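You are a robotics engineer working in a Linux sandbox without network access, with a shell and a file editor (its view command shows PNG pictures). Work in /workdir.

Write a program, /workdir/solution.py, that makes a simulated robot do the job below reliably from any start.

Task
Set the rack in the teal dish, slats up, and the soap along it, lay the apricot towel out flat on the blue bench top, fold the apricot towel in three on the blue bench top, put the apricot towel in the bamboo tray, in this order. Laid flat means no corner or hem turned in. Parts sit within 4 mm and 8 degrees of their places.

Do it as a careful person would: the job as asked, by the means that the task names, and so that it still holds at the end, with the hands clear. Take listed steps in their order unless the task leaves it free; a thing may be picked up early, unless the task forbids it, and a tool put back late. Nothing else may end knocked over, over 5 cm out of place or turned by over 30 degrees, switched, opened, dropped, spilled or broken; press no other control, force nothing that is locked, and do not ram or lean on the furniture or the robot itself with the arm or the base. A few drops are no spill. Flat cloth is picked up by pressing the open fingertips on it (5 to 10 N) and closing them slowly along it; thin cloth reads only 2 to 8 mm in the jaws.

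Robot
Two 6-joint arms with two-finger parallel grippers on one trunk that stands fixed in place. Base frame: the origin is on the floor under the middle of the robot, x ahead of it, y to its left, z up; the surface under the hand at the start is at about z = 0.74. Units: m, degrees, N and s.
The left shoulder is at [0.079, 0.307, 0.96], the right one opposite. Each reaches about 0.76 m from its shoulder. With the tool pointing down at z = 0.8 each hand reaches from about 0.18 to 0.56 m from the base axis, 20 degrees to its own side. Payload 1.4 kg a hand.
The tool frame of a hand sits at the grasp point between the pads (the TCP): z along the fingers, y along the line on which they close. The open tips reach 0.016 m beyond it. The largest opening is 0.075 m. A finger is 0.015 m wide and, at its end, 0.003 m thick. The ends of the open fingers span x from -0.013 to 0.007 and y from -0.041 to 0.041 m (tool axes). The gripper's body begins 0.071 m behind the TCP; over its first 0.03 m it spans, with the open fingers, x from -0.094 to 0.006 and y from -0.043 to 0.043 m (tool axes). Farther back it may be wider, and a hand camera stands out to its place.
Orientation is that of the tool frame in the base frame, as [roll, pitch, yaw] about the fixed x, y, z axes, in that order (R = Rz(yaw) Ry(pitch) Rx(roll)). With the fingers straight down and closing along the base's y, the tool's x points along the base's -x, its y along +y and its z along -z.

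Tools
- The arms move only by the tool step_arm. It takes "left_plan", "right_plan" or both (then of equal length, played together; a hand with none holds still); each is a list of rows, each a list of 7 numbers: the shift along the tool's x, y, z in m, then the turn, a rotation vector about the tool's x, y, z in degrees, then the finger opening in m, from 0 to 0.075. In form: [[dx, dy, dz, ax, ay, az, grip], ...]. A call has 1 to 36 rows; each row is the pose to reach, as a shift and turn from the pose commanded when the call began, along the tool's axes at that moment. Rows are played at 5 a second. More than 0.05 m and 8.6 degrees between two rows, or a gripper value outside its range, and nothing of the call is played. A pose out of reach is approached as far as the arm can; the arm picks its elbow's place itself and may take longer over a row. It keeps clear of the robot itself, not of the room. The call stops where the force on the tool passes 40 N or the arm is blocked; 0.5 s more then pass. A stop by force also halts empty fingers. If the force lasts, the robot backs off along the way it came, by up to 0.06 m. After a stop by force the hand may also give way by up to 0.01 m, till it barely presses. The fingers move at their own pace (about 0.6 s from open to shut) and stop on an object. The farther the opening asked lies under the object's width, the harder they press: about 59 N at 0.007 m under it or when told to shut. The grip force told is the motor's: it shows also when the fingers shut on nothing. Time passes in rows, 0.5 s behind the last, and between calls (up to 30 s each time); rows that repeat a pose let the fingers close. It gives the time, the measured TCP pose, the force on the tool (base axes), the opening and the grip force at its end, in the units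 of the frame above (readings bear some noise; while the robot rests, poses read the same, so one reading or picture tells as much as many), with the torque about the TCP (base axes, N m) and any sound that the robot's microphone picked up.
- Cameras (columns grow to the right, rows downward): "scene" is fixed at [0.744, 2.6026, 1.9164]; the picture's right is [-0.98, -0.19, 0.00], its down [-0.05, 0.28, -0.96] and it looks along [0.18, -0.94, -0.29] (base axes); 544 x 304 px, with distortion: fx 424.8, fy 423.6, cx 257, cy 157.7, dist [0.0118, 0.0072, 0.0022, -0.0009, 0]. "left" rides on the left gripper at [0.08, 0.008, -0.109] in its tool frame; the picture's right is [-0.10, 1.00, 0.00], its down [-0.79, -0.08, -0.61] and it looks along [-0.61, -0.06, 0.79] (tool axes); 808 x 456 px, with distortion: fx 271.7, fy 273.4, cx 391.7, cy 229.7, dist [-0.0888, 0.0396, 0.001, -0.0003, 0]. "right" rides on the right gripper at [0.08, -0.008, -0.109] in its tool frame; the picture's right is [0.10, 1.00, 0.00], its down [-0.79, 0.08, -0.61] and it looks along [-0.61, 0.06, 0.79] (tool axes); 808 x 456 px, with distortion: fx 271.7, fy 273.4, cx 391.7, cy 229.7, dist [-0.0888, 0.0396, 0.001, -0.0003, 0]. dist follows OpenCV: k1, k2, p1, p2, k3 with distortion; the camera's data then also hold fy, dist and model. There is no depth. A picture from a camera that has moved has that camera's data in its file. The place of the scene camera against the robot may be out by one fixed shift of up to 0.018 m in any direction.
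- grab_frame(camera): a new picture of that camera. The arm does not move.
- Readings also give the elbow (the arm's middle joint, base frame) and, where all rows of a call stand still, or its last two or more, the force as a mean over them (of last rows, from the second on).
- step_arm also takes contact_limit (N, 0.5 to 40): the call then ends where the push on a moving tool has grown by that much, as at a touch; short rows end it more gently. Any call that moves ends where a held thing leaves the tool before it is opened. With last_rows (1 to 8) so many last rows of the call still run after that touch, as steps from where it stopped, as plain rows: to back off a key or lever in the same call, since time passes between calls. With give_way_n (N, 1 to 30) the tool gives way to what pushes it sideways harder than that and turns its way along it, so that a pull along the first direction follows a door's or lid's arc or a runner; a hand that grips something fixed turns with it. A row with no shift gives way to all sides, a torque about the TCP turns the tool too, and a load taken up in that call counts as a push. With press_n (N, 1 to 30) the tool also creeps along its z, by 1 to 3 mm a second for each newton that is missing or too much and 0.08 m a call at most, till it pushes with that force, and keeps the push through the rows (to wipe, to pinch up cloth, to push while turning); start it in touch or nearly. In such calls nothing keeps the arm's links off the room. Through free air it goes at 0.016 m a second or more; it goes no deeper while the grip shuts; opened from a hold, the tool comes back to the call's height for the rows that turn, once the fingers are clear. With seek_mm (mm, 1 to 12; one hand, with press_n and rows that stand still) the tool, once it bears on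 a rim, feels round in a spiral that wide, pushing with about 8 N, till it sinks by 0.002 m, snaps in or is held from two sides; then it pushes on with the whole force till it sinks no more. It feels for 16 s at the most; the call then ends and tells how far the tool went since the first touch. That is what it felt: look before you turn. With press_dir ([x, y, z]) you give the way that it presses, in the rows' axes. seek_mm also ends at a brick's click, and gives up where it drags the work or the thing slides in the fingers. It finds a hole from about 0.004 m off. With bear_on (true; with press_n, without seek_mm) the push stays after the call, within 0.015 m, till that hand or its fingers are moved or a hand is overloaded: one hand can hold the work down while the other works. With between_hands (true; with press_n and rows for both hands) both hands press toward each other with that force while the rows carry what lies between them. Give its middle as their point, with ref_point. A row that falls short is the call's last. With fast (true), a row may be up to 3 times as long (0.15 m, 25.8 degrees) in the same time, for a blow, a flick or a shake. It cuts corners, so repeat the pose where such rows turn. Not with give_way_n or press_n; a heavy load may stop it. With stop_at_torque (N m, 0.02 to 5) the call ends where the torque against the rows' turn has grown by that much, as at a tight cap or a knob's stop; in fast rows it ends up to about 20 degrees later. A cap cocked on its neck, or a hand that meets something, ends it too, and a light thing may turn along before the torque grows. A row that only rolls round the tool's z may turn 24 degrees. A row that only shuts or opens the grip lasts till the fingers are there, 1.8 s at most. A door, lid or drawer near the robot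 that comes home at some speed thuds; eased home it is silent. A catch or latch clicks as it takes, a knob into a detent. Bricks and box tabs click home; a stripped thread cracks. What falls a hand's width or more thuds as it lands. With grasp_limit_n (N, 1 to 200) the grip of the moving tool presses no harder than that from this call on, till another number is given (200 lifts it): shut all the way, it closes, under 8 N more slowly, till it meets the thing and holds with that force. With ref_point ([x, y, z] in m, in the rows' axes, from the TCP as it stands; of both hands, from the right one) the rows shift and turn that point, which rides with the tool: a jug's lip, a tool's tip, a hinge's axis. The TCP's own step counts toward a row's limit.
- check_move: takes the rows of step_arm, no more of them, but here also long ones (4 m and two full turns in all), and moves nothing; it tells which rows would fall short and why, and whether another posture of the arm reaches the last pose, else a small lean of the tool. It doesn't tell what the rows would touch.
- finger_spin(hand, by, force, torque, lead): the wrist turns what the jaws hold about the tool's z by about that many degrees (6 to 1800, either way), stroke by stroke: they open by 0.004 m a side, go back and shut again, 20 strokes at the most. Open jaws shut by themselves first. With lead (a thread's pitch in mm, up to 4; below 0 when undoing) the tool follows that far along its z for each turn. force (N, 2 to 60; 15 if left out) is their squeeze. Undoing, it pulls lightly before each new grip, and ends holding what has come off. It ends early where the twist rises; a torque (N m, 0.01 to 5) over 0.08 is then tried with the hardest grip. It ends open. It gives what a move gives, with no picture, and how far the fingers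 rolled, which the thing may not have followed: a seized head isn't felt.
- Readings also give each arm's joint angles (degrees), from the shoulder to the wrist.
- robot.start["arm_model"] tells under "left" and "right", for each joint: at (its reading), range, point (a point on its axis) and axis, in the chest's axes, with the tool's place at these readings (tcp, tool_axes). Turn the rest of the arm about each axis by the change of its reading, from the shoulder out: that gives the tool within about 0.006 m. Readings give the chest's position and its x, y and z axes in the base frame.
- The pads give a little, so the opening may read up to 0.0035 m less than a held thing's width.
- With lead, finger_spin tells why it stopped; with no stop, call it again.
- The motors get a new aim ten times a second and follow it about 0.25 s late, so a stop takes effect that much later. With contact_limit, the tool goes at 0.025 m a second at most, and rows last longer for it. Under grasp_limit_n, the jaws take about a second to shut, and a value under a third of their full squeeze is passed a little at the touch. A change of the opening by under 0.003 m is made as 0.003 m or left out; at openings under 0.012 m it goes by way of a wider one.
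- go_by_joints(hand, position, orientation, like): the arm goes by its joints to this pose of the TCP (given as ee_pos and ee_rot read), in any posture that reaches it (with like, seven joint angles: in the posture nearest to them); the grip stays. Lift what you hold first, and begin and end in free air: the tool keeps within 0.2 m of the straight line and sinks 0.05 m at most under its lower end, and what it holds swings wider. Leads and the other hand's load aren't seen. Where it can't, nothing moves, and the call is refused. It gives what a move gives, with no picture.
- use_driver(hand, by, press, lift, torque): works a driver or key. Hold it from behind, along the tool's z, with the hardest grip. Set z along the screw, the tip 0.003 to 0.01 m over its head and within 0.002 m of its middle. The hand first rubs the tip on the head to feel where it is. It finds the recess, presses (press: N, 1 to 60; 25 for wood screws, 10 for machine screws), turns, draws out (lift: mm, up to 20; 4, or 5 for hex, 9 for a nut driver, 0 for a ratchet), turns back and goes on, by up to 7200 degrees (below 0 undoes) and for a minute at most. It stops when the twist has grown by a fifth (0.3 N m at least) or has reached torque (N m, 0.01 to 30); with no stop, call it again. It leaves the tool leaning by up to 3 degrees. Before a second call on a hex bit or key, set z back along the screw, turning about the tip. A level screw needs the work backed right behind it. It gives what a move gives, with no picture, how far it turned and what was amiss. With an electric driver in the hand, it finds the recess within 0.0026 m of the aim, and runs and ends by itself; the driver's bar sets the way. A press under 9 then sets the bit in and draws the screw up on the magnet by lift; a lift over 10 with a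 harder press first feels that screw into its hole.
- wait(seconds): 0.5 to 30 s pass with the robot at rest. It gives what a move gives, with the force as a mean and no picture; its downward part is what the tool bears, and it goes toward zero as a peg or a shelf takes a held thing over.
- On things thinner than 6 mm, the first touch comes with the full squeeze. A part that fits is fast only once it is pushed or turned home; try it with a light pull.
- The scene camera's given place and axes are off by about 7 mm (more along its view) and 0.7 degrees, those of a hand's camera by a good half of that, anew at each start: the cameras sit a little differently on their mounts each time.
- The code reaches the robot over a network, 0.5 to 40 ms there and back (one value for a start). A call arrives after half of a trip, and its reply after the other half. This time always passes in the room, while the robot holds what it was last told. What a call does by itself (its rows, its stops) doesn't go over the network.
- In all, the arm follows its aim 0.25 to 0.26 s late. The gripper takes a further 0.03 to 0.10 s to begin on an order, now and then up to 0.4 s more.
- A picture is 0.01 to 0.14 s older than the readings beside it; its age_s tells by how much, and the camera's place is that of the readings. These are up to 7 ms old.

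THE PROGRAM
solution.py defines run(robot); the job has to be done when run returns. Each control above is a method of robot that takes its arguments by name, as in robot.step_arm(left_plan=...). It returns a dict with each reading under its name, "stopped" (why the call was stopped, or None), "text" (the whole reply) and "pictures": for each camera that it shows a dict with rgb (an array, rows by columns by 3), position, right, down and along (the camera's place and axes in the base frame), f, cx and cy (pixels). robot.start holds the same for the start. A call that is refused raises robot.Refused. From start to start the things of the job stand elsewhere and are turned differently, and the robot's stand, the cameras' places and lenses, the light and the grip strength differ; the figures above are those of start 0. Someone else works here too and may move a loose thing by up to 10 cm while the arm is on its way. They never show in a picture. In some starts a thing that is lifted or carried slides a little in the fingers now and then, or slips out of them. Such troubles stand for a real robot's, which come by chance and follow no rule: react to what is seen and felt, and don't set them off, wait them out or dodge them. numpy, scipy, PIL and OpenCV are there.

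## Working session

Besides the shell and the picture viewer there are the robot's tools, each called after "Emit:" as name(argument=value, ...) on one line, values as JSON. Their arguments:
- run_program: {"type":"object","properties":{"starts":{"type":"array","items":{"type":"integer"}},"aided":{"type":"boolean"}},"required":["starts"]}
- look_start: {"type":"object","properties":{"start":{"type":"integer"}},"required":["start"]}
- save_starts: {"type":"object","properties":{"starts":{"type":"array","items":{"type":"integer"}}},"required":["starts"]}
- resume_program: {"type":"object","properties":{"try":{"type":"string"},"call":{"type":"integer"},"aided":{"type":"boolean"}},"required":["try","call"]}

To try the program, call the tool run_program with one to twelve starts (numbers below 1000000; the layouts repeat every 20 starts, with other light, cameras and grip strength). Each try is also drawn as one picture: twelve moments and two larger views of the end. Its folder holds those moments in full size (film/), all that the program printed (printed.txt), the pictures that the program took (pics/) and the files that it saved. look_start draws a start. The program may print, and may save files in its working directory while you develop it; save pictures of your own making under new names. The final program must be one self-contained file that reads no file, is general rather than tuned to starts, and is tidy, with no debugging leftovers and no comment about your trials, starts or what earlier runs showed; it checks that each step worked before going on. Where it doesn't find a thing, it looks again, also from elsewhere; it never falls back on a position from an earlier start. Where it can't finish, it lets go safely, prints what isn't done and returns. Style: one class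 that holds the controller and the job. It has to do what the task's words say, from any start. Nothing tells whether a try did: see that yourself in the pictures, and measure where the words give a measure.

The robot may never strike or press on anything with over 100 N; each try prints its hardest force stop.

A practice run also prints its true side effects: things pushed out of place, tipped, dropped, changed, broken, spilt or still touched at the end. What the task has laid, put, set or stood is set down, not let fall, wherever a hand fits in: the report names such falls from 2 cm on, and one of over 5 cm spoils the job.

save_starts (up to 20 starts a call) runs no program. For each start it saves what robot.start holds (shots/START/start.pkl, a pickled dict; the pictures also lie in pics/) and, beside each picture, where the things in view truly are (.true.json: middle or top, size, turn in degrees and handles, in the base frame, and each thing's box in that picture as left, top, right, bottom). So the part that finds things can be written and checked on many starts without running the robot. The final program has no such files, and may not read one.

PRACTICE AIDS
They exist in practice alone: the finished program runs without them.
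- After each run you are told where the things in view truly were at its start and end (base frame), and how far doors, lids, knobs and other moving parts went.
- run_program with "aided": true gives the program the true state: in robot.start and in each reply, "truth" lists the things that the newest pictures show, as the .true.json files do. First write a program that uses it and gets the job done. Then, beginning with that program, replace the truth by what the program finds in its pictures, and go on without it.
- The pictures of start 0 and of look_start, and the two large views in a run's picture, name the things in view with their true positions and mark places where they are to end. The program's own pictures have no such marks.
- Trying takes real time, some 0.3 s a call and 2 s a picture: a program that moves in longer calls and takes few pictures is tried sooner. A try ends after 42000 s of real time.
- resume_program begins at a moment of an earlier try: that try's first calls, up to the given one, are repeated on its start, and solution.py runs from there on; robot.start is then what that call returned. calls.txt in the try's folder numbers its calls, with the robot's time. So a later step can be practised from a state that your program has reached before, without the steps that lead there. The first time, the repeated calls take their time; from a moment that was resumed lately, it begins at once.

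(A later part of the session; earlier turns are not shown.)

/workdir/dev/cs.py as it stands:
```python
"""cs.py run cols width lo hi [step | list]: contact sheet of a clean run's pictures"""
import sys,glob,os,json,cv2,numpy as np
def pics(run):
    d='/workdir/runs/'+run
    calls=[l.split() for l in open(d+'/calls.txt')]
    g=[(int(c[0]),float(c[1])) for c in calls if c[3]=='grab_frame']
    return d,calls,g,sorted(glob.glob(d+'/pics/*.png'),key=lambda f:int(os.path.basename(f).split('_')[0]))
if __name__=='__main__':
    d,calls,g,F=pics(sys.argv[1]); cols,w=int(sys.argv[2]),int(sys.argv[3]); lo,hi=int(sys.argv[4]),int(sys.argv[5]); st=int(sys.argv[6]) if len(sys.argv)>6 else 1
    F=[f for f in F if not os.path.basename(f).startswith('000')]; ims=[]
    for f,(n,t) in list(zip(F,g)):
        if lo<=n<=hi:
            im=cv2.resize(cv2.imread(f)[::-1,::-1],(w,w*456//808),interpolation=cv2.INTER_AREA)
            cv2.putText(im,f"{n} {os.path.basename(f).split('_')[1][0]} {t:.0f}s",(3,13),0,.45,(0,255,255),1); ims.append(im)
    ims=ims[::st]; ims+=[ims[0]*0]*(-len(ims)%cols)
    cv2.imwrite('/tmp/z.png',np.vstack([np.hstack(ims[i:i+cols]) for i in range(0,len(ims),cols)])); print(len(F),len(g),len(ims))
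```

Emit:
run_program(starts=[523,525,526,527,529,531,532,533,534,535,536,539])

```text
start 523: the program ran to its end; ended at 511 s after 294 calls; force stops 0; side effects: none; picture: runs/045_start523/film.png
truly, at the start (base frame, m): teal soap dish middle [0.348, -0.039, 0.748], turned 94.0 degrees; slatted soap rack middle [0.32, -0.168, 0.751], turned -91.0 degrees; lavender guest soap middle [0.328, 0.106, 0.752], turned 91.0 degrees; apricot towel middle [0.43, -0.345, 0.76], its own corners [[0.351, -0.239, 0.769], [0.327, -0.418, 0.747], [0.5, -0.452, 0.782], [0.533, -0.265, 0.747]], 31% lying open; blue bench top top [0.578, 0.12, 0.74], turned -90.0 degrees; guest tray top [0.423, 0.463, 0.745], turned -94.0 degrees; towel basket middle [0.432, -0.345, 0.757], turned -98.0 degrees; bamboo tray middle [0.423, 0.463, 0.75], turned -94.0 degrees
truly, at the end (base frame, m): teal soap dish middle [0.348, -0.039, 0.748], turned 94.0 degrees; slatted soap rack middle [0.347, -0.04, 0.755], turned -85.0 degrees; lavender guest soap middle [0.347, -0.039, 0.778], turned 94.0 degrees; apricot towel middle [0.406, 0.477, 0.757], its own corners [[0.295, 0.386, 0.752], [0.55, 0.422, 0.756], [0.485, 0.543, 0.748], [0.272, 0.532, 0.748]], 35% lying open; blue bench top top [0.578, 0.12, 0.74], turned -90.0 degrees; guest tray top [0.423, 0.463, 0.745], turned -94.0 degrees; towel basket middle [0.432, -0.345, 0.757], turned -98.0 degrees; bamboo tray middle [0.423, 0.463, 0.75], turned -94.0 degrees

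start 525: the program ran to its end; ended at 615 s after 356 calls; force stops 0; side effects: none; picture: runs/045_start525/film.png
truly, at the start (base frame, m): teal soap dish middle [0.446, 0.018, 0.748], turned -78.0 degrees; slatted soap rack middle [0.386, -0.11, 0.751], turned -95.0 degrees; lavender guest soap middle [0.418, 0.133, 0.752], turned -7.0 degrees; apricot towel middle [0.573, -0.253, 0.76], its own corners [[0.508, -0.139, 0.769], [0.462, -0.313, 0.747], [0.629, -0.368, 0.782], [0.685, -0.187, 0.747]], 31% lying open; blue bench top top [0.678, 0.17, 0.74], turned -90.0 degrees; guest tray top [0.529, 0.512, 0.745], turned -97.0 degrees; towel basket middle [0.575, -0.254, 0.757], turned -105.0 degrees; bamboo tray middle [0.529, 0.512, 0.75], turned -97.0 degrees
truly, at the end (base frame, m): teal soap dish middle [0.443, 0.018, 0.748], turned -78.0 degrees; slatted soap rack middle [0.443, 0.02, 0.755], turned -78.0 degrees; lavender guest soap middle [0.442, 0.016, 0.778], turned -78.0 degrees; apricot towel middle [0.517, 0.517, 0.754], its own corners [[0.636, 0.605, 0.771], [0.381, 0.607, 0.748], [0.404, 0.433, 0.748], [0.66, 0.471, 0.774]], 39% lying open; blue bench top top [0.678, 0.17, 0.74], turned -90.0 degrees; guest tray top [0.529, 0.512, 0.745], turned -97.0 degrees; bamboo tray middle [0.529, 0.512, 0.75], turned -97.0 degrees; towel basket middle [0.575, -0.254, 0.757], turned -105.0 degrees

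start 526: the program ran to its end; ended at 652 s after 368 calls; force stops 1, the hardest at 40 N; side effects: none; picture: runs/045_start526/film.png
truly, at the start (base frame, m): teal soap dish middle [0.337, -0.116, 0.748], turned 12.0 degrees; slatted soap rack middle [0.307, -0.271, 0.751], turned -137.0 degrees; lavender guest soap middle [0.303, 0.044, 0.752], turned 62.0 degrees; apricot towel middle [0.512, -0.345, 0.76], its own corners [[0.381, -0.328, 0.769], [0.493, -0.469, 0.747], [0.637, -0.369, 0.782], [0.526, -0.215, 0.747]], 32% lying open; blue bench top top [0.578, 0.02, 0.74], turned -90.0 degrees; guest tray top [0.435, 0.388, 0.745], turned -89.0 degrees; towel basket middle [0.513, -0.343, 0.757], turned -52.0 degrees
truly, at the end (base frame, m): teal soap dish middle [0.337, -0.116, 0.748], turned 12.0 degrees; slatted soap rack middle [0.338, -0.116, 0.755], turned -167.0 degrees; lavender guest soap middle [0.339, -0.117, 0.778], turned 12.0 degrees; apricot towel middle [0.415, 0.386, 0.757], its own corners [[0.537, 0.448, 0.748], [0.302, 0.447, 0.748], [0.295, 0.314, 0.768], [0.547, 0.323, 0.748]], 32% lying open; blue bench top top [0.578, 0.02, 0.74], turned -90.0 degrees; guest tray top [0.435, 0.388, 0.745], turned -89.0 degrees; bamboo tray middle [0.435, 0.388, 0.75], turned -89.0 degrees; towel basket middle [0.513, -0.343, 0.757], turned -52.0 degrees

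start 527: the program ran to its end; ended at 531 s after 329 calls; force stops 0; side effects: none; picture: runs/045_start527/film.png
truly, at the start (base frame, m): teal soap dish middle [0.423, -0.034, 0.748], turned -88.0 degrees; slatted soap rack middle [0.422, -0.153, 0.751], turned 151.0 degrees; lavender guest soap middle [0.438, 0.134, 0.752], turned 132.0 degrees; apricot towel middle [0.521, -0.329, 0.76], its own corners [[0.439, -0.226, 0.769], [0.42, -0.405, 0.747], [0.593, -0.435, 0.782], [0.622, -0.247, 0.747]], 31% lying open; blue bench top top [0.678, 0.12, 0.74], turned -90.0 degrees; guest tray top [0.542, 0.451, 0.745], turned -90.0 degrees; towel basket middle [0.523, -0.33, 0.757], turned -96.0 degrees; bamboo tray middle [0.542, 0.451, 0.75], turned -90.0 degrees
truly, at the end (base frame, m): teal soap dish middle [0.423, -0.034, 0.748], turned -88.0 degrees; slatted soap rack middle [0.424, -0.034, 0.755], turned 90.0 degrees; lavender guest soap middle [0.422, -0.035, 0.778], turned 91.0 degrees; apricot towel middle [0.529, 0.45, 0.756], its own corners [[0.4, 0.367, 0.758], [0.658, 0.386, 0.771], [0.642, 0.495, 0.748], [0.411, 0.515, 0.748]], 37% lying open; blue bench top top [0.678, 0.12, 0.74], turned -90.0 degrees; guest tray top [0.542, 0.451, 0.745], turned -90.0 degrees; towel basket middle [0.523, -0.33, 0.757], turned -96.0 degrees; bamboo tray middle [0.542, 0.451, 0.75], turned -90.0 degrees

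start 529: the program ran to its end; ended at 700 s after 396 calls; force stops 0; side effects: none; picture: runs/045_start529/film.png
truly, at the start (base frame, m): teal soap dish middle [0.348, -0.137, 0.748], turned -114.0 degrees; slatted soap rack middle [0.359, -0.252, 0.751], turned -176.0 degrees; lavender guest soap middle [0.352, 0.005, 0.752], turned 96.0 degrees; apricot towel middle [0.419, -0.434, 0.76], its own corners [[0.351, -0.321, 0.769], [0.31, -0.497, 0.747], [0.479, -0.547, 0.782], [0.529, -0.364, 0.747]], 31% lying open; blue bench top top [0.628, 0.02, 0.74], turned -90.0 degrees; guest tray top [0.474, 0.36, 0.745], turned -98.0 degrees; towel basket middle [0.421, -0.434, 0.757], turned -103.0 degrees; bamboo tray middle [0.474, 0.36, 0.75], turned -98.0 degrees
truly, at the end (base frame, m): teal soap dish middle [0.348, -0.137, 0.748], turned -114.0 degrees; slatted soap rack middle [0.349, -0.136, 0.755], turned -114.0 degrees; lavender guest soap middle [0.348, -0.136, 0.778], turned 66.0 degrees; apricot towel middle [0.464, 0.35, 0.76], its own corners [[0.609, 0.389, 0.749], [0.393, 0.411, 0.748], [0.342, 0.296, 0.789], [0.577, 0.279, 0.758]], 31% lying open; blue bench top top [0.628, 0.02, 0.74], turned -90.0 degrees; guest tray top [0.474, 0.36, 0.745], turned -98.0 degrees; towel basket middle [0.421, -0.434, 0.757], turned -103.0 degrees; bamboo tray middle [0.474, 0.36, 0.75], turned -98.0 degrees

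start 531: the program ran to its end; ended at 445 s after 281 calls; force stops 0; side effects: none; picture: runs/045_start531/film.png
truly, at the start (base frame, m): teal soap dish middle [0.431, 0.084, 0.748], turned 41.0 degrees; slatted soap rack middle [0.416, -0.059, 0.751], turned 56.0 degrees; lavender guest soap middle [0.392, 0.199, 0.752], turned 64.0 degrees; apricot towel middle [0.481, -0.249, 0.76], its own corners [[0.397, -0.148, 0.769], [0.382, -0.328, 0.747], [0.556, -0.353, 0.782], [0.58, -0.164, 0.747]], 31% lying open; blue bench top top [0.678, 0.22, 0.74], turned -90.0 degrees; guest tray top [0.531, 0.622, 0.745], turned -89.0 degrees; towel basket middle [0.483, -0.249, 0.757], turned -95.0 degrees
truly, at the end (base frame, m): teal soap dish middle [0.431, 0.084, 0.748], turned 41.0 degrees; slatted soap rack middle [0.431, 0.083, 0.755], turned 40.0 degrees; lavender guest soap middle [0.43, 0.083, 0.778], turned 41.0 degrees; apricot towel middle [0.532, 0.622, 0.755], its own corners [[0.425, 0.528, 0.755], [0.68, 0.577, 0.757], [0.655, 0.681, 0.748], [0.403, 0.68, 0.748]], 36% lying open; blue bench top top [0.678, 0.22, 0.74], turned -90.0 degrees; guest tray top [0.531, 0.622, 0.745], turned -89.0 degrees; towel basket middle [0.483, -0.249, 0.757], turned -95.0 degrees; bamboo tray middle [0.531, 0.622, 0.75], turned -89.0 degrees

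start 532: the program ran to its end; ended at 490 s after 313 calls; force stops 0; side effects: none; picture: runs/045_start532/film.png
truly, at the start (base frame, m): teal soap dish middle [0.344, -0.023, 0.748], turned -26.0 degrees; slatted soap rack middle [0.303, -0.146, 0.751], turned -63.0 degrees; lavender guest soap middle [0.313, 0.091, 0.752], turned -64.0 degrees; apricot towel middle [0.378, -0.333, 0.76], its own corners [[0.297, -0.229, 0.769], [0.276, -0.408, 0.747], [0.449, -0.438, 0.782], [0.479, -0.251, 0.747]], 31% lying open; blue bench top top [0.578, 0.12, 0.74], turned -90.0 degrees; guest tray top [0.426, 0.503, 0.745], turned -85.0 degrees; towel basket middle [0.38, -0.333, 0.757], turned -97.0 degrees
truly, at the end (base frame, m): teal soap dish middle [0.344, -0.023, 0.748], turned -26.0 degrees; slatted soap rack middle [0.345, -0.024, 0.755], turned 155.0 degrees; lavender guest soap middle [0.346, -0.023, 0.778], turned -26.0 degrees; apricot towel middle [0.403, 0.506, 0.756], its own corners [[0.281, 0.42, 0.77], [0.542, 0.461, 0.769], [0.472, 0.558, 0.748], [0.278, 0.554, 0.748]], 35% lying open; blue bench top top [0.578, 0.12, 0.74], turned -90.0 degrees; guest tray top [0.426, 0.503, 0.745], turned -85.0 degrees; towel basket middle [0.38, -0.333, 0.757], turned -97.0 degrees; bamboo tray middle [0.426, 0.503, 0.75], turned -85.0 degrees

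start 533: the program ran to its end; ended at 1551 s after 1023 calls; force stops 0; side effects: none; picture: runs/045_start533/film.png
truly, at the start (base frame, m): teal soap dish middle [0.446, 0.017, 0.748], turned -115.0 degrees; slatted soap rack middle [0.422, -0.111, 0.751], turned -101.0 degrees; lavender guest soap middle [0.403, 0.165, 0.752], turned 28.0 degrees; apricot towel middle [0.517, -0.284, 0.76], its own corners [[0.433, -0.182, 0.769], [0.418, -0.362, 0.747], [0.592, -0.387, 0.782], [0.616, -0.199, 0.747]], 32% lying open; blue bench top top [0.678, 0.17, 0.74], turned -90.0 degrees; guest tray top [0.511, 0.501, 0.745], turned -89.0 degrees; towel basket middle [0.519, -0.284, 0.757], turned -95.0 degrees; bamboo tray middle [0.511, 0.501, 0.75], turned -89.0 degrees
truly, at the end (base frame, m): teal soap dish middle [0.444, 0.018, 0.748], turned -114.0 degrees; slatted soap rack middle [0.442, 0.017, 0.755], turned -114.0 degrees; lavender guest soap middle [0.443, 0.018, 0.778], turned -115.0 degrees; apricot towel middle [0.499, 0.503, 0.756], its own corners [[0.38, 0.586, 0.752], [0.639, 0.567, 0.748], [0.631, 0.451, 0.775], [0.375, 0.42, 0.766]], 35% lying open; blue bench top top [0.678, 0.17, 0.74], turned -90.0 degrees; guest tray top [0.511, 0.501, 0.745], turned -89.0 degrees; bamboo tray middle [0.511, 0.501, 0.75], turned -89.0 degrees; towel basket middle [0.519, -0.284, 0.757], turned -95.0 degrees

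start 534: the program ran to its end; ended at 457 s after 273 calls; force stops 0; side effects: none; picture: runs/045_start534/film.png
truly, at the start (base frame, m): teal soap dish middle [0.28, -0.088, 0.748], turned 174.0 degrees; slatted soap rack middle [0.262, -0.233, 0.751], turned -97.0 degrees; lavender guest soap middle [0.215, 0.04, 0.752], turned 75.0 degrees; apricot towel middle [0.415, -0.284, 0.76], its own corners [[0.314, -0.2, 0.769], [0.332, -0.379, 0.747], [0.508, -0.372, 0.782], [0.497, -0.183, 0.747]], 31% lying open; blue bench top top [0.528, 0.07, 0.74], turned -90.0 degrees; guest tray top [0.379, 0.476, 0.745], turned -95.0 degrees; towel basket middle [0.417, -0.284, 0.757], turned -84.0 degrees
truly, at the end (base frame, m): teal soap dish middle [0.28, -0.088, 0.748], turned 174.0 degrees; slatted soap rack middle [0.282, -0.088, 0.755], turned 175.0 degrees; lavender guest soap middle [0.281, -0.087, 0.778], turned 174.0 degrees; apricot towel middle [0.357, 0.471, 0.755], its own corners [[0.227, 0.401, 0.748], [0.487, 0.402, 0.761], [0.469, 0.502, 0.748], [0.251, 0.56, 0.748]], 35% lying open; blue bench top top [0.528, 0.07, 0.74], turned -90.0 degrees; guest tray top [0.379, 0.476, 0.745], turned -95.0 degrees; bamboo tray middle [0.379, 0.476, 0.75], turned -95.0 degrees; towel basket middle [0.417, -0.284, 0.757], turned -84.0 degrees

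start 535: the program ran to its end; ended at 669 s after 382 calls; force stops 0; side effects: none; picture: runs/045_start535/film.png
truly, at the start (base frame, m): teal soap dish middle [0.446, -0.112, 0.748], turned -163.0 degrees; slatted soap rack middle [0.419, -0.249, 0.751], turned -66.0 degrees; lavender guest soap middle [0.4, -0.003, 0.752], turned -18.0 degrees; apricot towel middle [0.479, -0.44, 0.76], its own corners [[0.387, -0.346, 0.769], [0.387, -0.526, 0.747], [0.563, -0.537, 0.782], [0.571, -0.347, 0.747]], 31% lying open; blue bench top top [0.678, 0.02, 0.74], turned -90.0 degrees; guest tray top [0.523, 0.386, 0.745], turned -86.0 degrees; towel basket middle [0.481, -0.44, 0.757], turned -90.0 degrees
truly, at the end (base frame, m): teal soap dish middle [0.446, -0.112, 0.748], turned -163.0 degrees; slatted soap rack middle [0.447, -0.111, 0.755], turned 15.0 degrees; lavender guest soap middle [0.446, -0.11, 0.778], turned 17.0 degrees; apricot towel middle [0.508, 0.373, 0.756], its own corners [[0.642, 0.423, 0.756], [0.388, 0.452, 0.748], [0.381, 0.305, 0.759], [0.642, 0.31, 0.764]], 34% lying open; blue bench top top [0.678, 0.02, 0.74], turned -90.0 degrees; guest tray top [0.523, 0.386, 0.745], turned -86.0 degrees; towel basket middle [0.481, -0.44, 0.757], turned -90.0 degrees; bamboo tray middle [0.523, 0.386, 0.75], turned -86.0 degrees

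start 536: the program ran to its end; ended at 491 s after 315 calls; force stops 0; side effects: none; picture: runs/045_start536/film.png
truly, at the start (base frame, m): teal soap dish middle [0.425, 0.071, 0.748], turned -166.0 degrees; slatted soap rack middle [0.421, -0.135, 0.751], turned 114.0 degrees; lavender guest soap middle [0.422, 0.183, 0.752], turned -92.0 degrees; apricot towel middle [0.594, -0.266, 0.76], its own corners [[0.485, -0.192, 0.769], [0.521, -0.369, 0.747], [0.696, -0.344, 0.782], [0.665, -0.156, 0.747]], 31% lying open; blue bench top top [0.678, 0.17, 0.74], turned -90.0 degrees; guest tray top [0.515, 0.531, 0.745], turned -93.0 degrees
truly, at the end (base frame, m): teal soap dish middle [0.425, 0.071, 0.748], turned -166.0 degrees; slatted soap rack middle [0.427, 0.073, 0.755], turned -167.0 degrees; lavender guest soap middle [0.426, 0.071, 0.778], turned 14.0 degrees; apricot towel middle [0.512, 0.531, 0.756], its own corners [[0.649, 0.457, 0.765], [0.388, 0.457, 0.752], [0.409, 0.611, 0.749], [0.619, 0.602, 0.748]], 34% lying open; blue bench top top [0.678, 0.17, 0.74], turned -90.0 degrees; guest tray top [0.515, 0.531, 0.745], turned -93.0 degrees; bamboo tray middle [0.515, 0.531, 0.75], turned -93.0 degrees; towel basket middle [0.582, -0.276, 0.757], turned -76.0 degrees

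start 539: the program ran to its end; ended at 769 s after 482 calls; force stops 0; side effects: none; picture: runs/045_start539/film.png
truly, at the start (base frame, m): teal soap dish middle [0.436, 0.047, 0.748], turned -112.0 degrees; slatted soap rack middle [0.409, -0.111, 0.751], turned 78.0 degrees; lavender guest soap middle [0.439, 0.161, 0.752], turned 177.0 degrees; apricot towel middle [0.48, -0.293, 0.76], its own corners [[0.378, -0.211, 0.769], [0.399, -0.39, 0.747], [0.574, -0.38, 0.782], [0.56, -0.19, 0.747]], 31% lying open; blue bench top top [0.678, 0.17, 0.74], turned -90.0 degrees; guest tray top [0.535, 0.554, 0.745], turned -86.0 degrees; towel basket middle [0.482, -0.293, 0.757], turned -83.0 degrees; bamboo tray middle [0.535, 0.554, 0.75], turned -86.0 degrees
truly, at the end (base frame, m): teal soap dish middle [0.436, 0.047, 0.748], turned -112.0 degrees; slatted soap rack middle [0.436, 0.05, 0.755], turned 68.0 degrees; lavender guest soap middle [0.435, 0.048, 0.778], turned -111.0 degrees; apricot towel middle [0.535, 0.546, 0.758], its own corners [[0.671, 0.489, 0.758], [0.419, 0.465, 0.767], [0.45, 0.608, 0.748], [0.646, 0.554, 0.748]], 36% lying open; blue bench top top [0.678, 0.17, 0.74], turned -90.0 degrees; guest tray top [0.535, 0.554, 0.745], turned -86.0 degrees; towel basket middle [0.482, -0.293, 0.757], turned -83.0 degrees; bamboo tray middle [0.535, 0.554, 0.75], turned -86.0 degrees
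```

Emit:
save_starts(starts=[523,525,526,527,529,531,532,533,534,535,536,539])

```text
shots/523: start.pkl, pics/000_scene.true.json, pics/000_right.true.json, pics/000_left.true.json
shots/525: start.pkl, pics/000_scene.true.json, pics/000_right.true.json, pics/000_left.true.json
shots/526: start.pkl, pics/000_scene.true.json, pics/000_right.true.json, pics/000_left.true.json
shots/527: start.pkl, pics/000_scene.true.json, pics/000_right.true.json, pics/000_left.true.json
shots/529: start.pkl, pics/000_scene.true.json, pics/000_right.true.json, pics/000_left.true.json
shots/531: start.pkl, pics/000_scene.true.json, pics/000_right.true.json, pics/000_left.true.json
shots/532: start.pkl, pics/000_scene.true.json, pics/000_right.true.json, pics/000_left.true.json
shots/533: start.pkl, pics/000_scene.true.json, pics/000_right.true.json, pics/000_left.true.json
shots/534: start.pkl, pics/000_scene.true.json, pics/000_right.true.json, pics/000_left.true.json
shots/535: start.pkl, pics/000_scene.true.json, pics/000_right.true.json, pics/000_left.true.json
shots/536: start.pkl, pics/000_scene.true.json, pics/000_right.true.json, pics/000_left.true.json
shots/539: start.pkl, pics/000_scene.true.json, pics/000_right.true.json, pics/000_left.true.json
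```

```bash
cd /workdir/dev; export PYTHONPATH=$PYTHONPATH:.:/tmp; for d in ../runs/045*; do echo -n "${d##*/}: "; cat $d/printed.txt | head -3; echo; done; python3 rp.py '045_*' > /dev/null; python3 tl.py '045_*' | grep -v "flat False" | cut -c1-110; ls /tmp/z?.png
```

```text
045_start523: 
045_start525: 
045_start526: 
045_start527: 
045_start529: 
045_start531: 
045_start532: 
045_start533: 
045_start534: 
045_start535: 
045_start536: 
045_start539: 
045_start523
   137 198s span 0.403 depth 0.155 fill 0.71 folded False
   229 391s share 0.976 span 0.433 depth 0.279 diag 0.505 curl 0.002 flat True
   264 457s span 0.279 depth 0.164 fill 0.92 folded True
045_start525
   289 490s share 0.980 span 0.435 depth 0.267 diag 0.504 curl 0.001 flat True
   325 557s span 0.282 depth 0.175 fill 0.95 folded True
   350 606s TRAY span 0.158 depth 0.283 fill 0.96 folded True out -0.004
045_start526
   301 530s share 0.970 span 0.426 depth 0.270 diag 0.496 curl 0.003 flat True
   338 598s span 0.283 depth 0.155 fill 0.97 folded True
045_start527
   256 385s share 0.992 span 0.435 depth 0.284 diag 0.511 curl 0.004 flat True
   293 451s span 0.288 depth 0.160 fill 0.94 folded True
045_start529
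   284 476s span 0.413 depth 0.157 fill 0.81 folded False
   330 581s share 0.978 span 0.433 depth 0.280 diag 0.500 curl 0.001 flat True
   366 647s span 0.279 depth 0.161 fill 0.96 folded True
045_start531
   164 220s span 0.441 depth 0.165 fill 0.79 folded False
   211 316s share 0.988 span 0.437 depth 0.279 diag 0.508 curl 0.004 flat True
   251 387s span 0.289 depth 0.158 fill 0.93 folded True
   275 435s TRAY span 0.185 depth 0.279 fill 0.89 folded True out -0.002
045_start532
   189 249s span 0.419 depth 0.160 fill 0.79 folded False
   248 367s share 0.988 span 0.431 depth 0.283 diag 0.502 curl 0.002 flat True
   283 433s span 0.282 depth 0.155 fill 0.96 folded True
045_start533
   362 401s span 0.448 depth 0.141 fill 0.83 folded False
   442 555s share 0.958 span 0.441 depth 0.264 diag 0.503 curl 0.004 flat True
   469 615s share 0.972 span 0.442 depth 0.262 diag 0.502 curl 0.001 flat True
   507 687s span 0.287 depth 0.169 fill 0.95 folded True
   535 752s TRAY span 0.164 depth 0.292 fill 0.90 folded True out 0.012
   539 756s span 0.183 depth 0.293 fill 0.89 folded True
   874 1333s share 0.986 span 0.437 depth 0.276 diag 0.505 curl 0.004 flat True
   949 1438s span 0.285 depth 0.155 fill 0.97 folded True
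045_start534
   156 225s span 0.440 depth 0.148 fill 0.85 folded False
   208 330s share 0.993 span 0.438 depth 0.279 diag 0.509 curl 0.002 flat True
   243 396s span 0.278 depth 0.163 fill 0.94 folded True
045_start535
   138 198s span 0.406 depth 0.176 fill 0.76 folded False
   213 344s share 0.951 span 0.448 depth 0.262 diag 0.503 curl 0.001 flat True
   240 399s share 0.948 span 0.443 depth 0.263 diag 0.503 curl 0.003 flat True
   313 548s share 0.997 span 0.441 depth 0.276 diag 0.508 curl 0.002 flat True
   330 572s TRAY span 0.369 depth 0.181 fill 0.84 folded False out 0.474
   351 615s span 0.274 depth 0.161 fill 0.97 folded True
045_start536
   246 366s share 0.988 span 0.433 depth 0.270 diag 0.506 curl 0.001 flat True
   284 433s span 0.282 depth 0.162 fill 0.96 folded True
   309 483s TRAY span 0.173 depth 0.267 fill 0.95 folded True out -0.000
045_start539
   221 311s span 0.399 depth 0.126 fill 0.87 folded False
   412 642s share 0.974 span 0.433 depth 0.267 diag 0.506 curl 0.001 flat True
   452 712s span 0.282 depth 0.154 fill 0.96 folded True
   476 758s TRAY span 0.152 depth 0.278 fill 0.95 folded True out -0.019
/tmp/z0.png
/tmp/z1.png
```

View /tmp/z0.png

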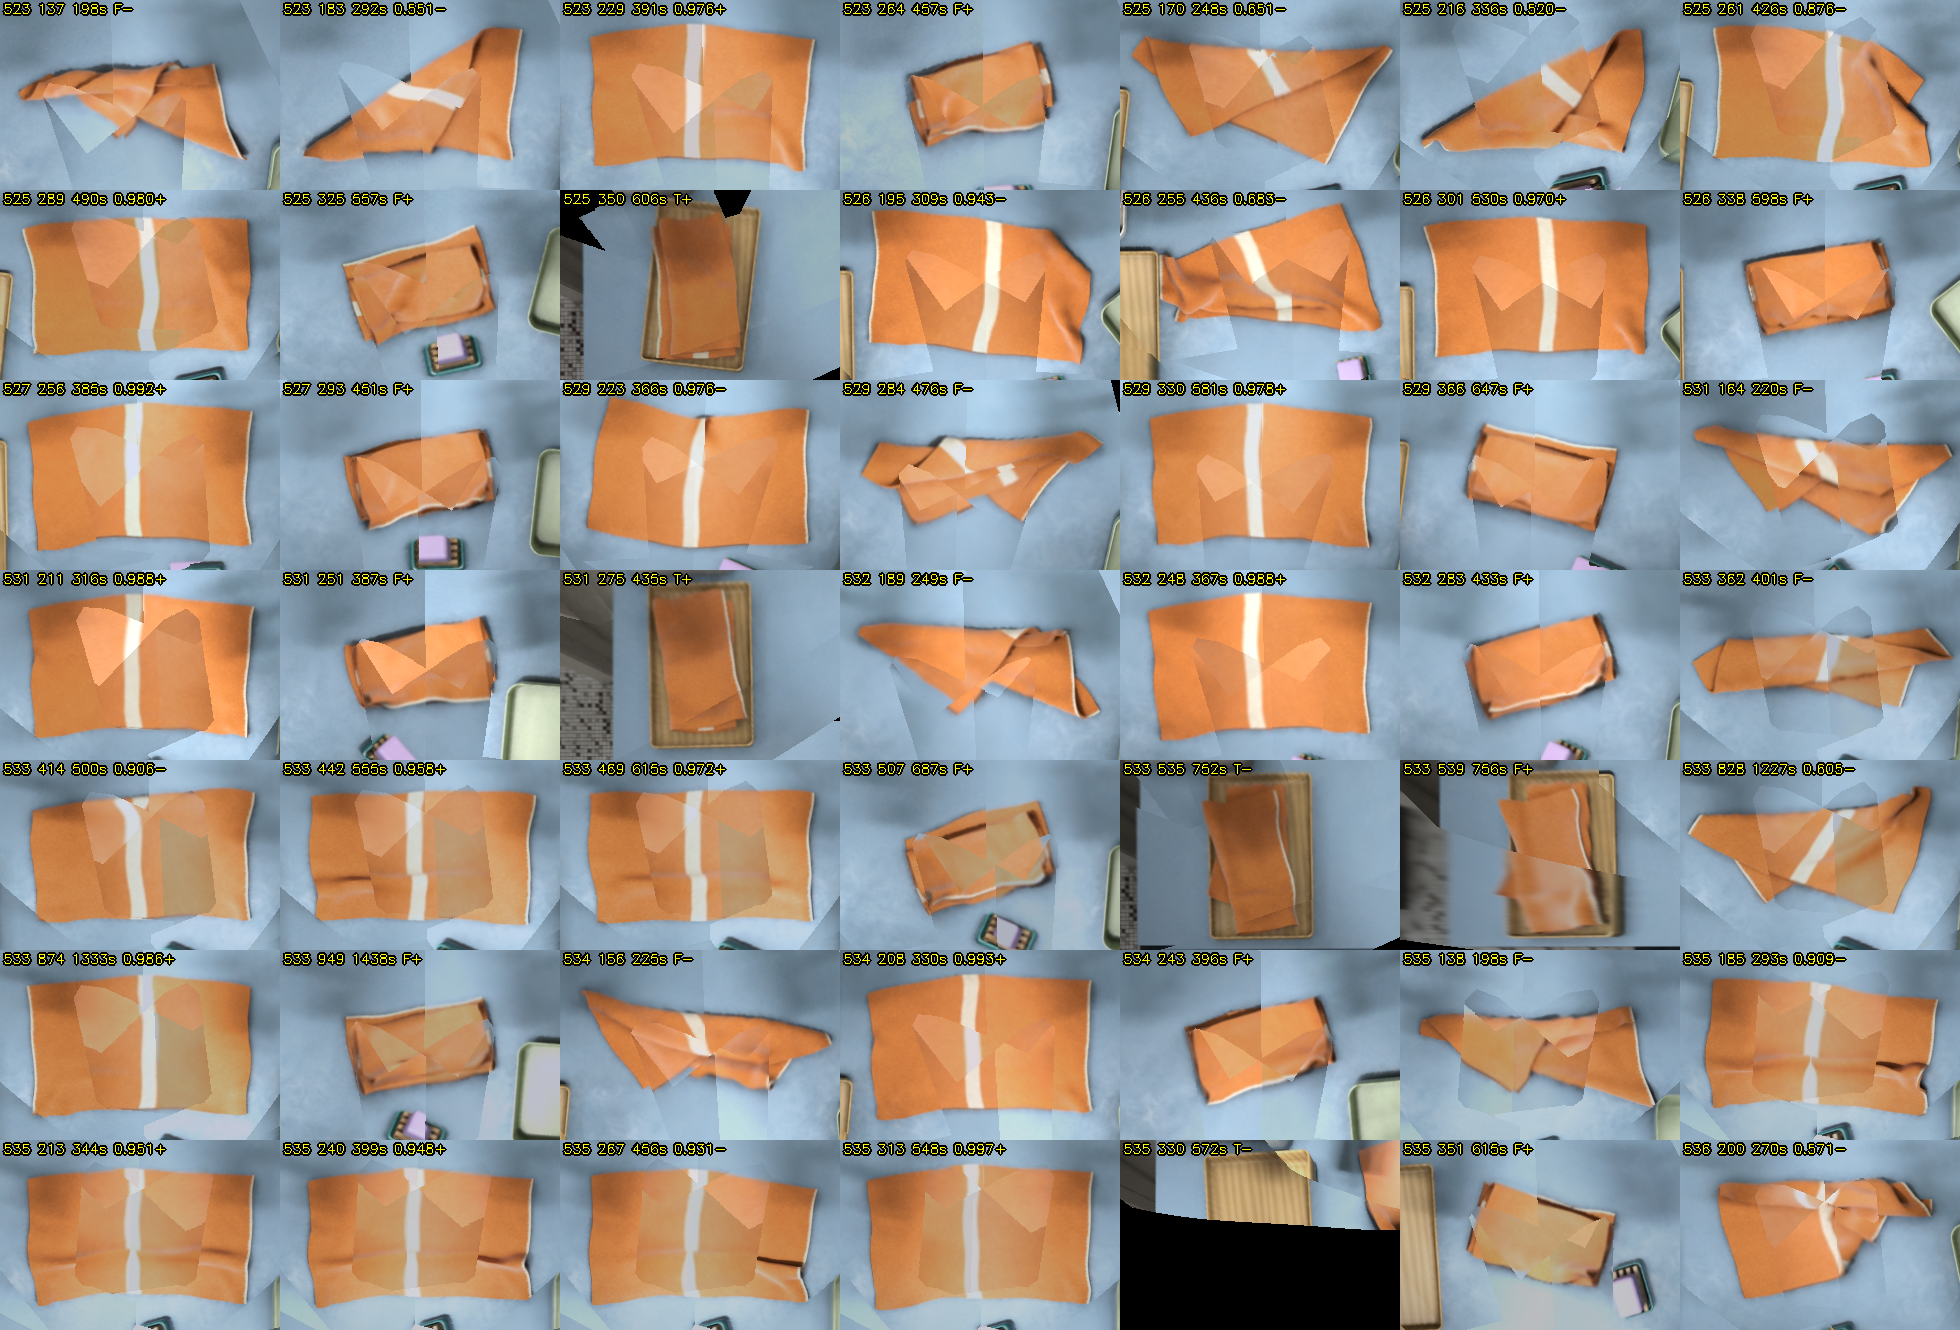

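```bash
cd /workdir/dev; export PYTHONPATH=$PYTHONPATH:.:/tmp; python3 /tmp/v2.py '045*'
```

```text
(no output)
```

View /tmp/z.png

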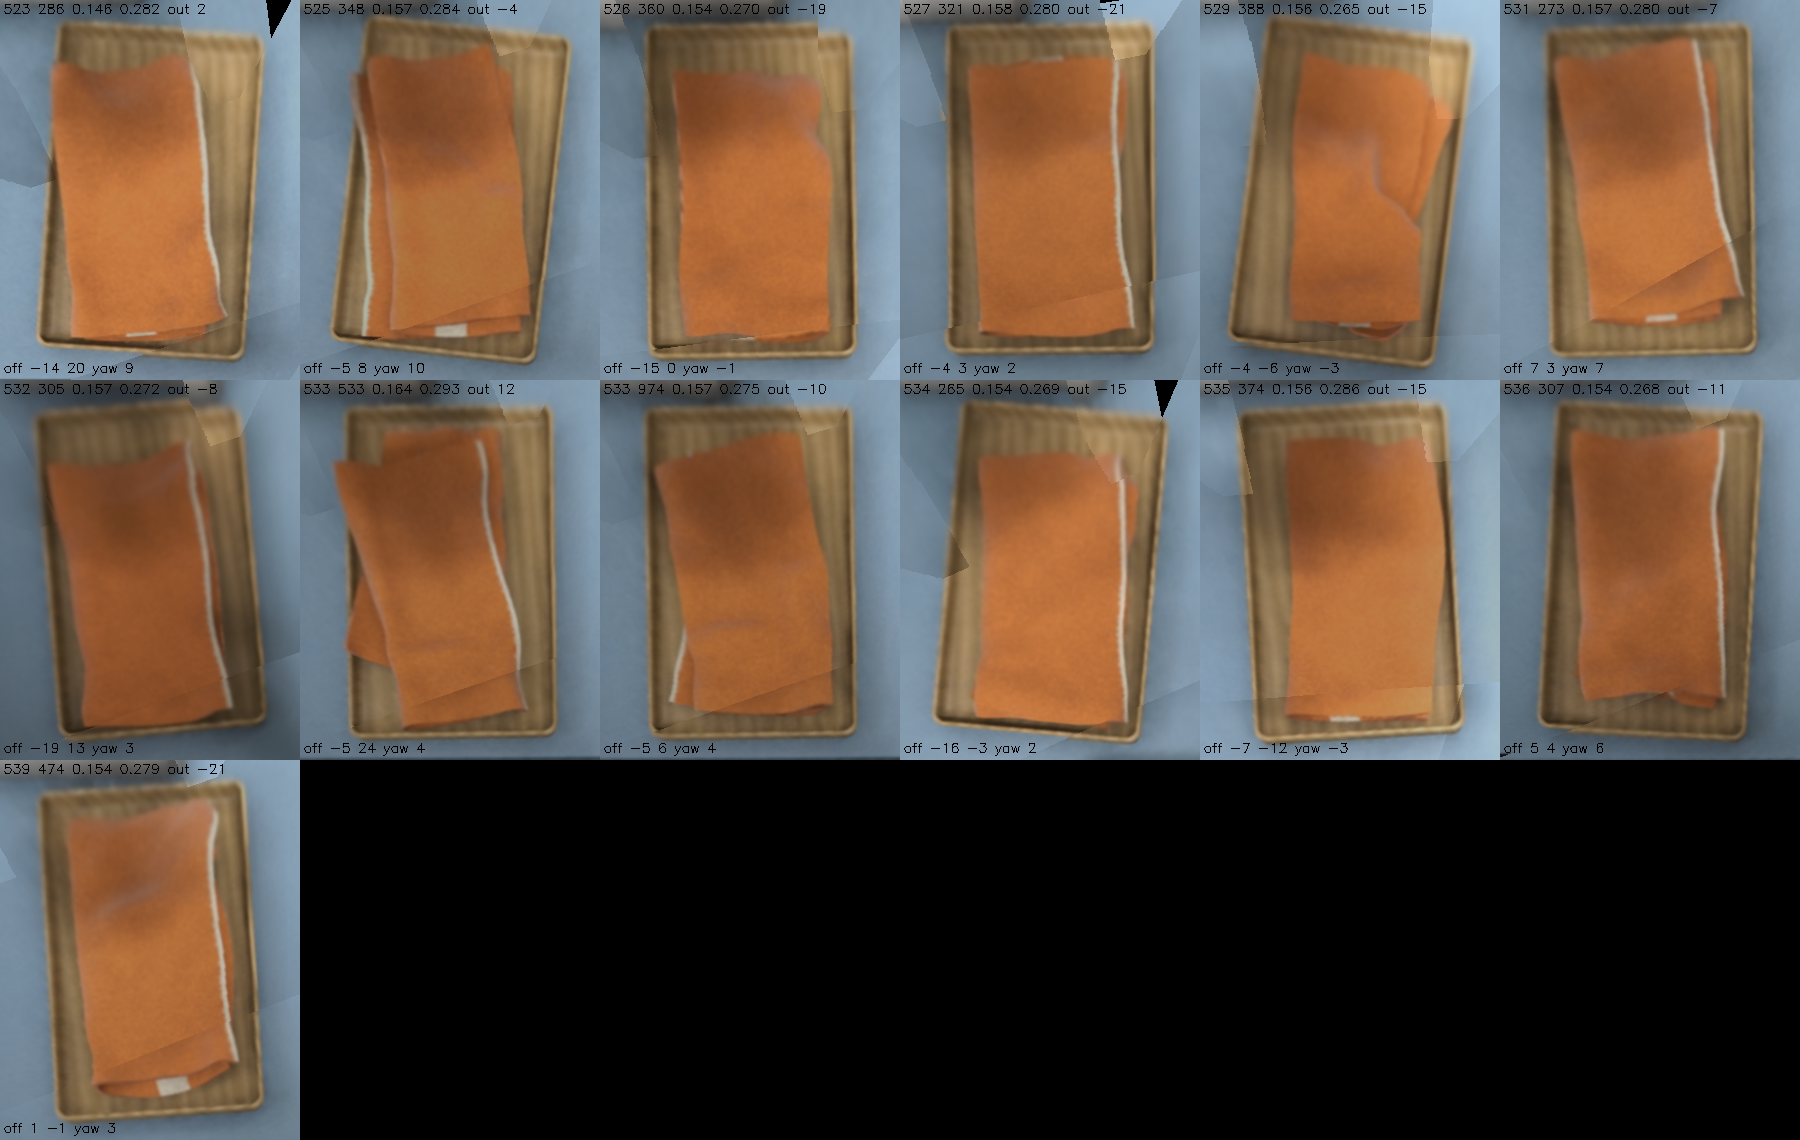

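```bash
cd /workdir/dev; export PYTHONPATH=$PYTHONPATH:.:/tmp; cat cs.py; grep -v "step_arm$\|grab_frame$" ../runs/045_start526/calls.txt | head; python3 cs.py 045_start533 8 240 860 1030
```

```text
"""cs.py run cols width lo hi [step | list]: contact sheet of a clean run's pictures"""
import sys,glob,os,json,cv2,numpy as np
def pics(run):
    d='/workdir/runs/'+run
    calls=[l.split() for l in open(d+'/calls.txt')]
    g=[(int(c[0]),float(c[1])) for c in calls if c[3]=='grab_frame']
    return d,calls,g,sorted(glob.glob(d+'/pics/*.png'),key=lambda f:int(os.path.basename(f).split('_')[0]))
if __name__=='__main__':
    d,calls,g,F=pics(sys.argv[1]); cols,w=int(sys.argv[2]),int(sys.argv[3]); lo,hi=int(sys.argv[4]),int(sys.argv[5]); st=int(sys.argv[6]) if len(sys.argv)>6 else 1
    F=[f for f in F if not os.path.basename(f).startswith('000')]; ims=[]
    for f,(n,t) in list(zip(F,g)):
        if lo<=n<=hi:
            im=cv2.resize(cv2.imread(f)[::-1,::-1],(w,w*456//808),interpolation=cv2.INTER_AREA)
            cv2.putText(im,f"{n} {os.path.basename(f).split('_')[1][0]} {t:.0f}s",(3,13),0,.45,(0,255,255),1); ims.append(im)
    ims=ims[::st]; ims+=[ims[0]*0]*(-len(ims)%cols)
    cv2.imwrite('/tmp/z.png',np.vstack([np.hstack(ims[i:i+cols]) for i in range(0,len(ims),cols)])); print(len(F),len(g),len(ims))
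274 274 40
```

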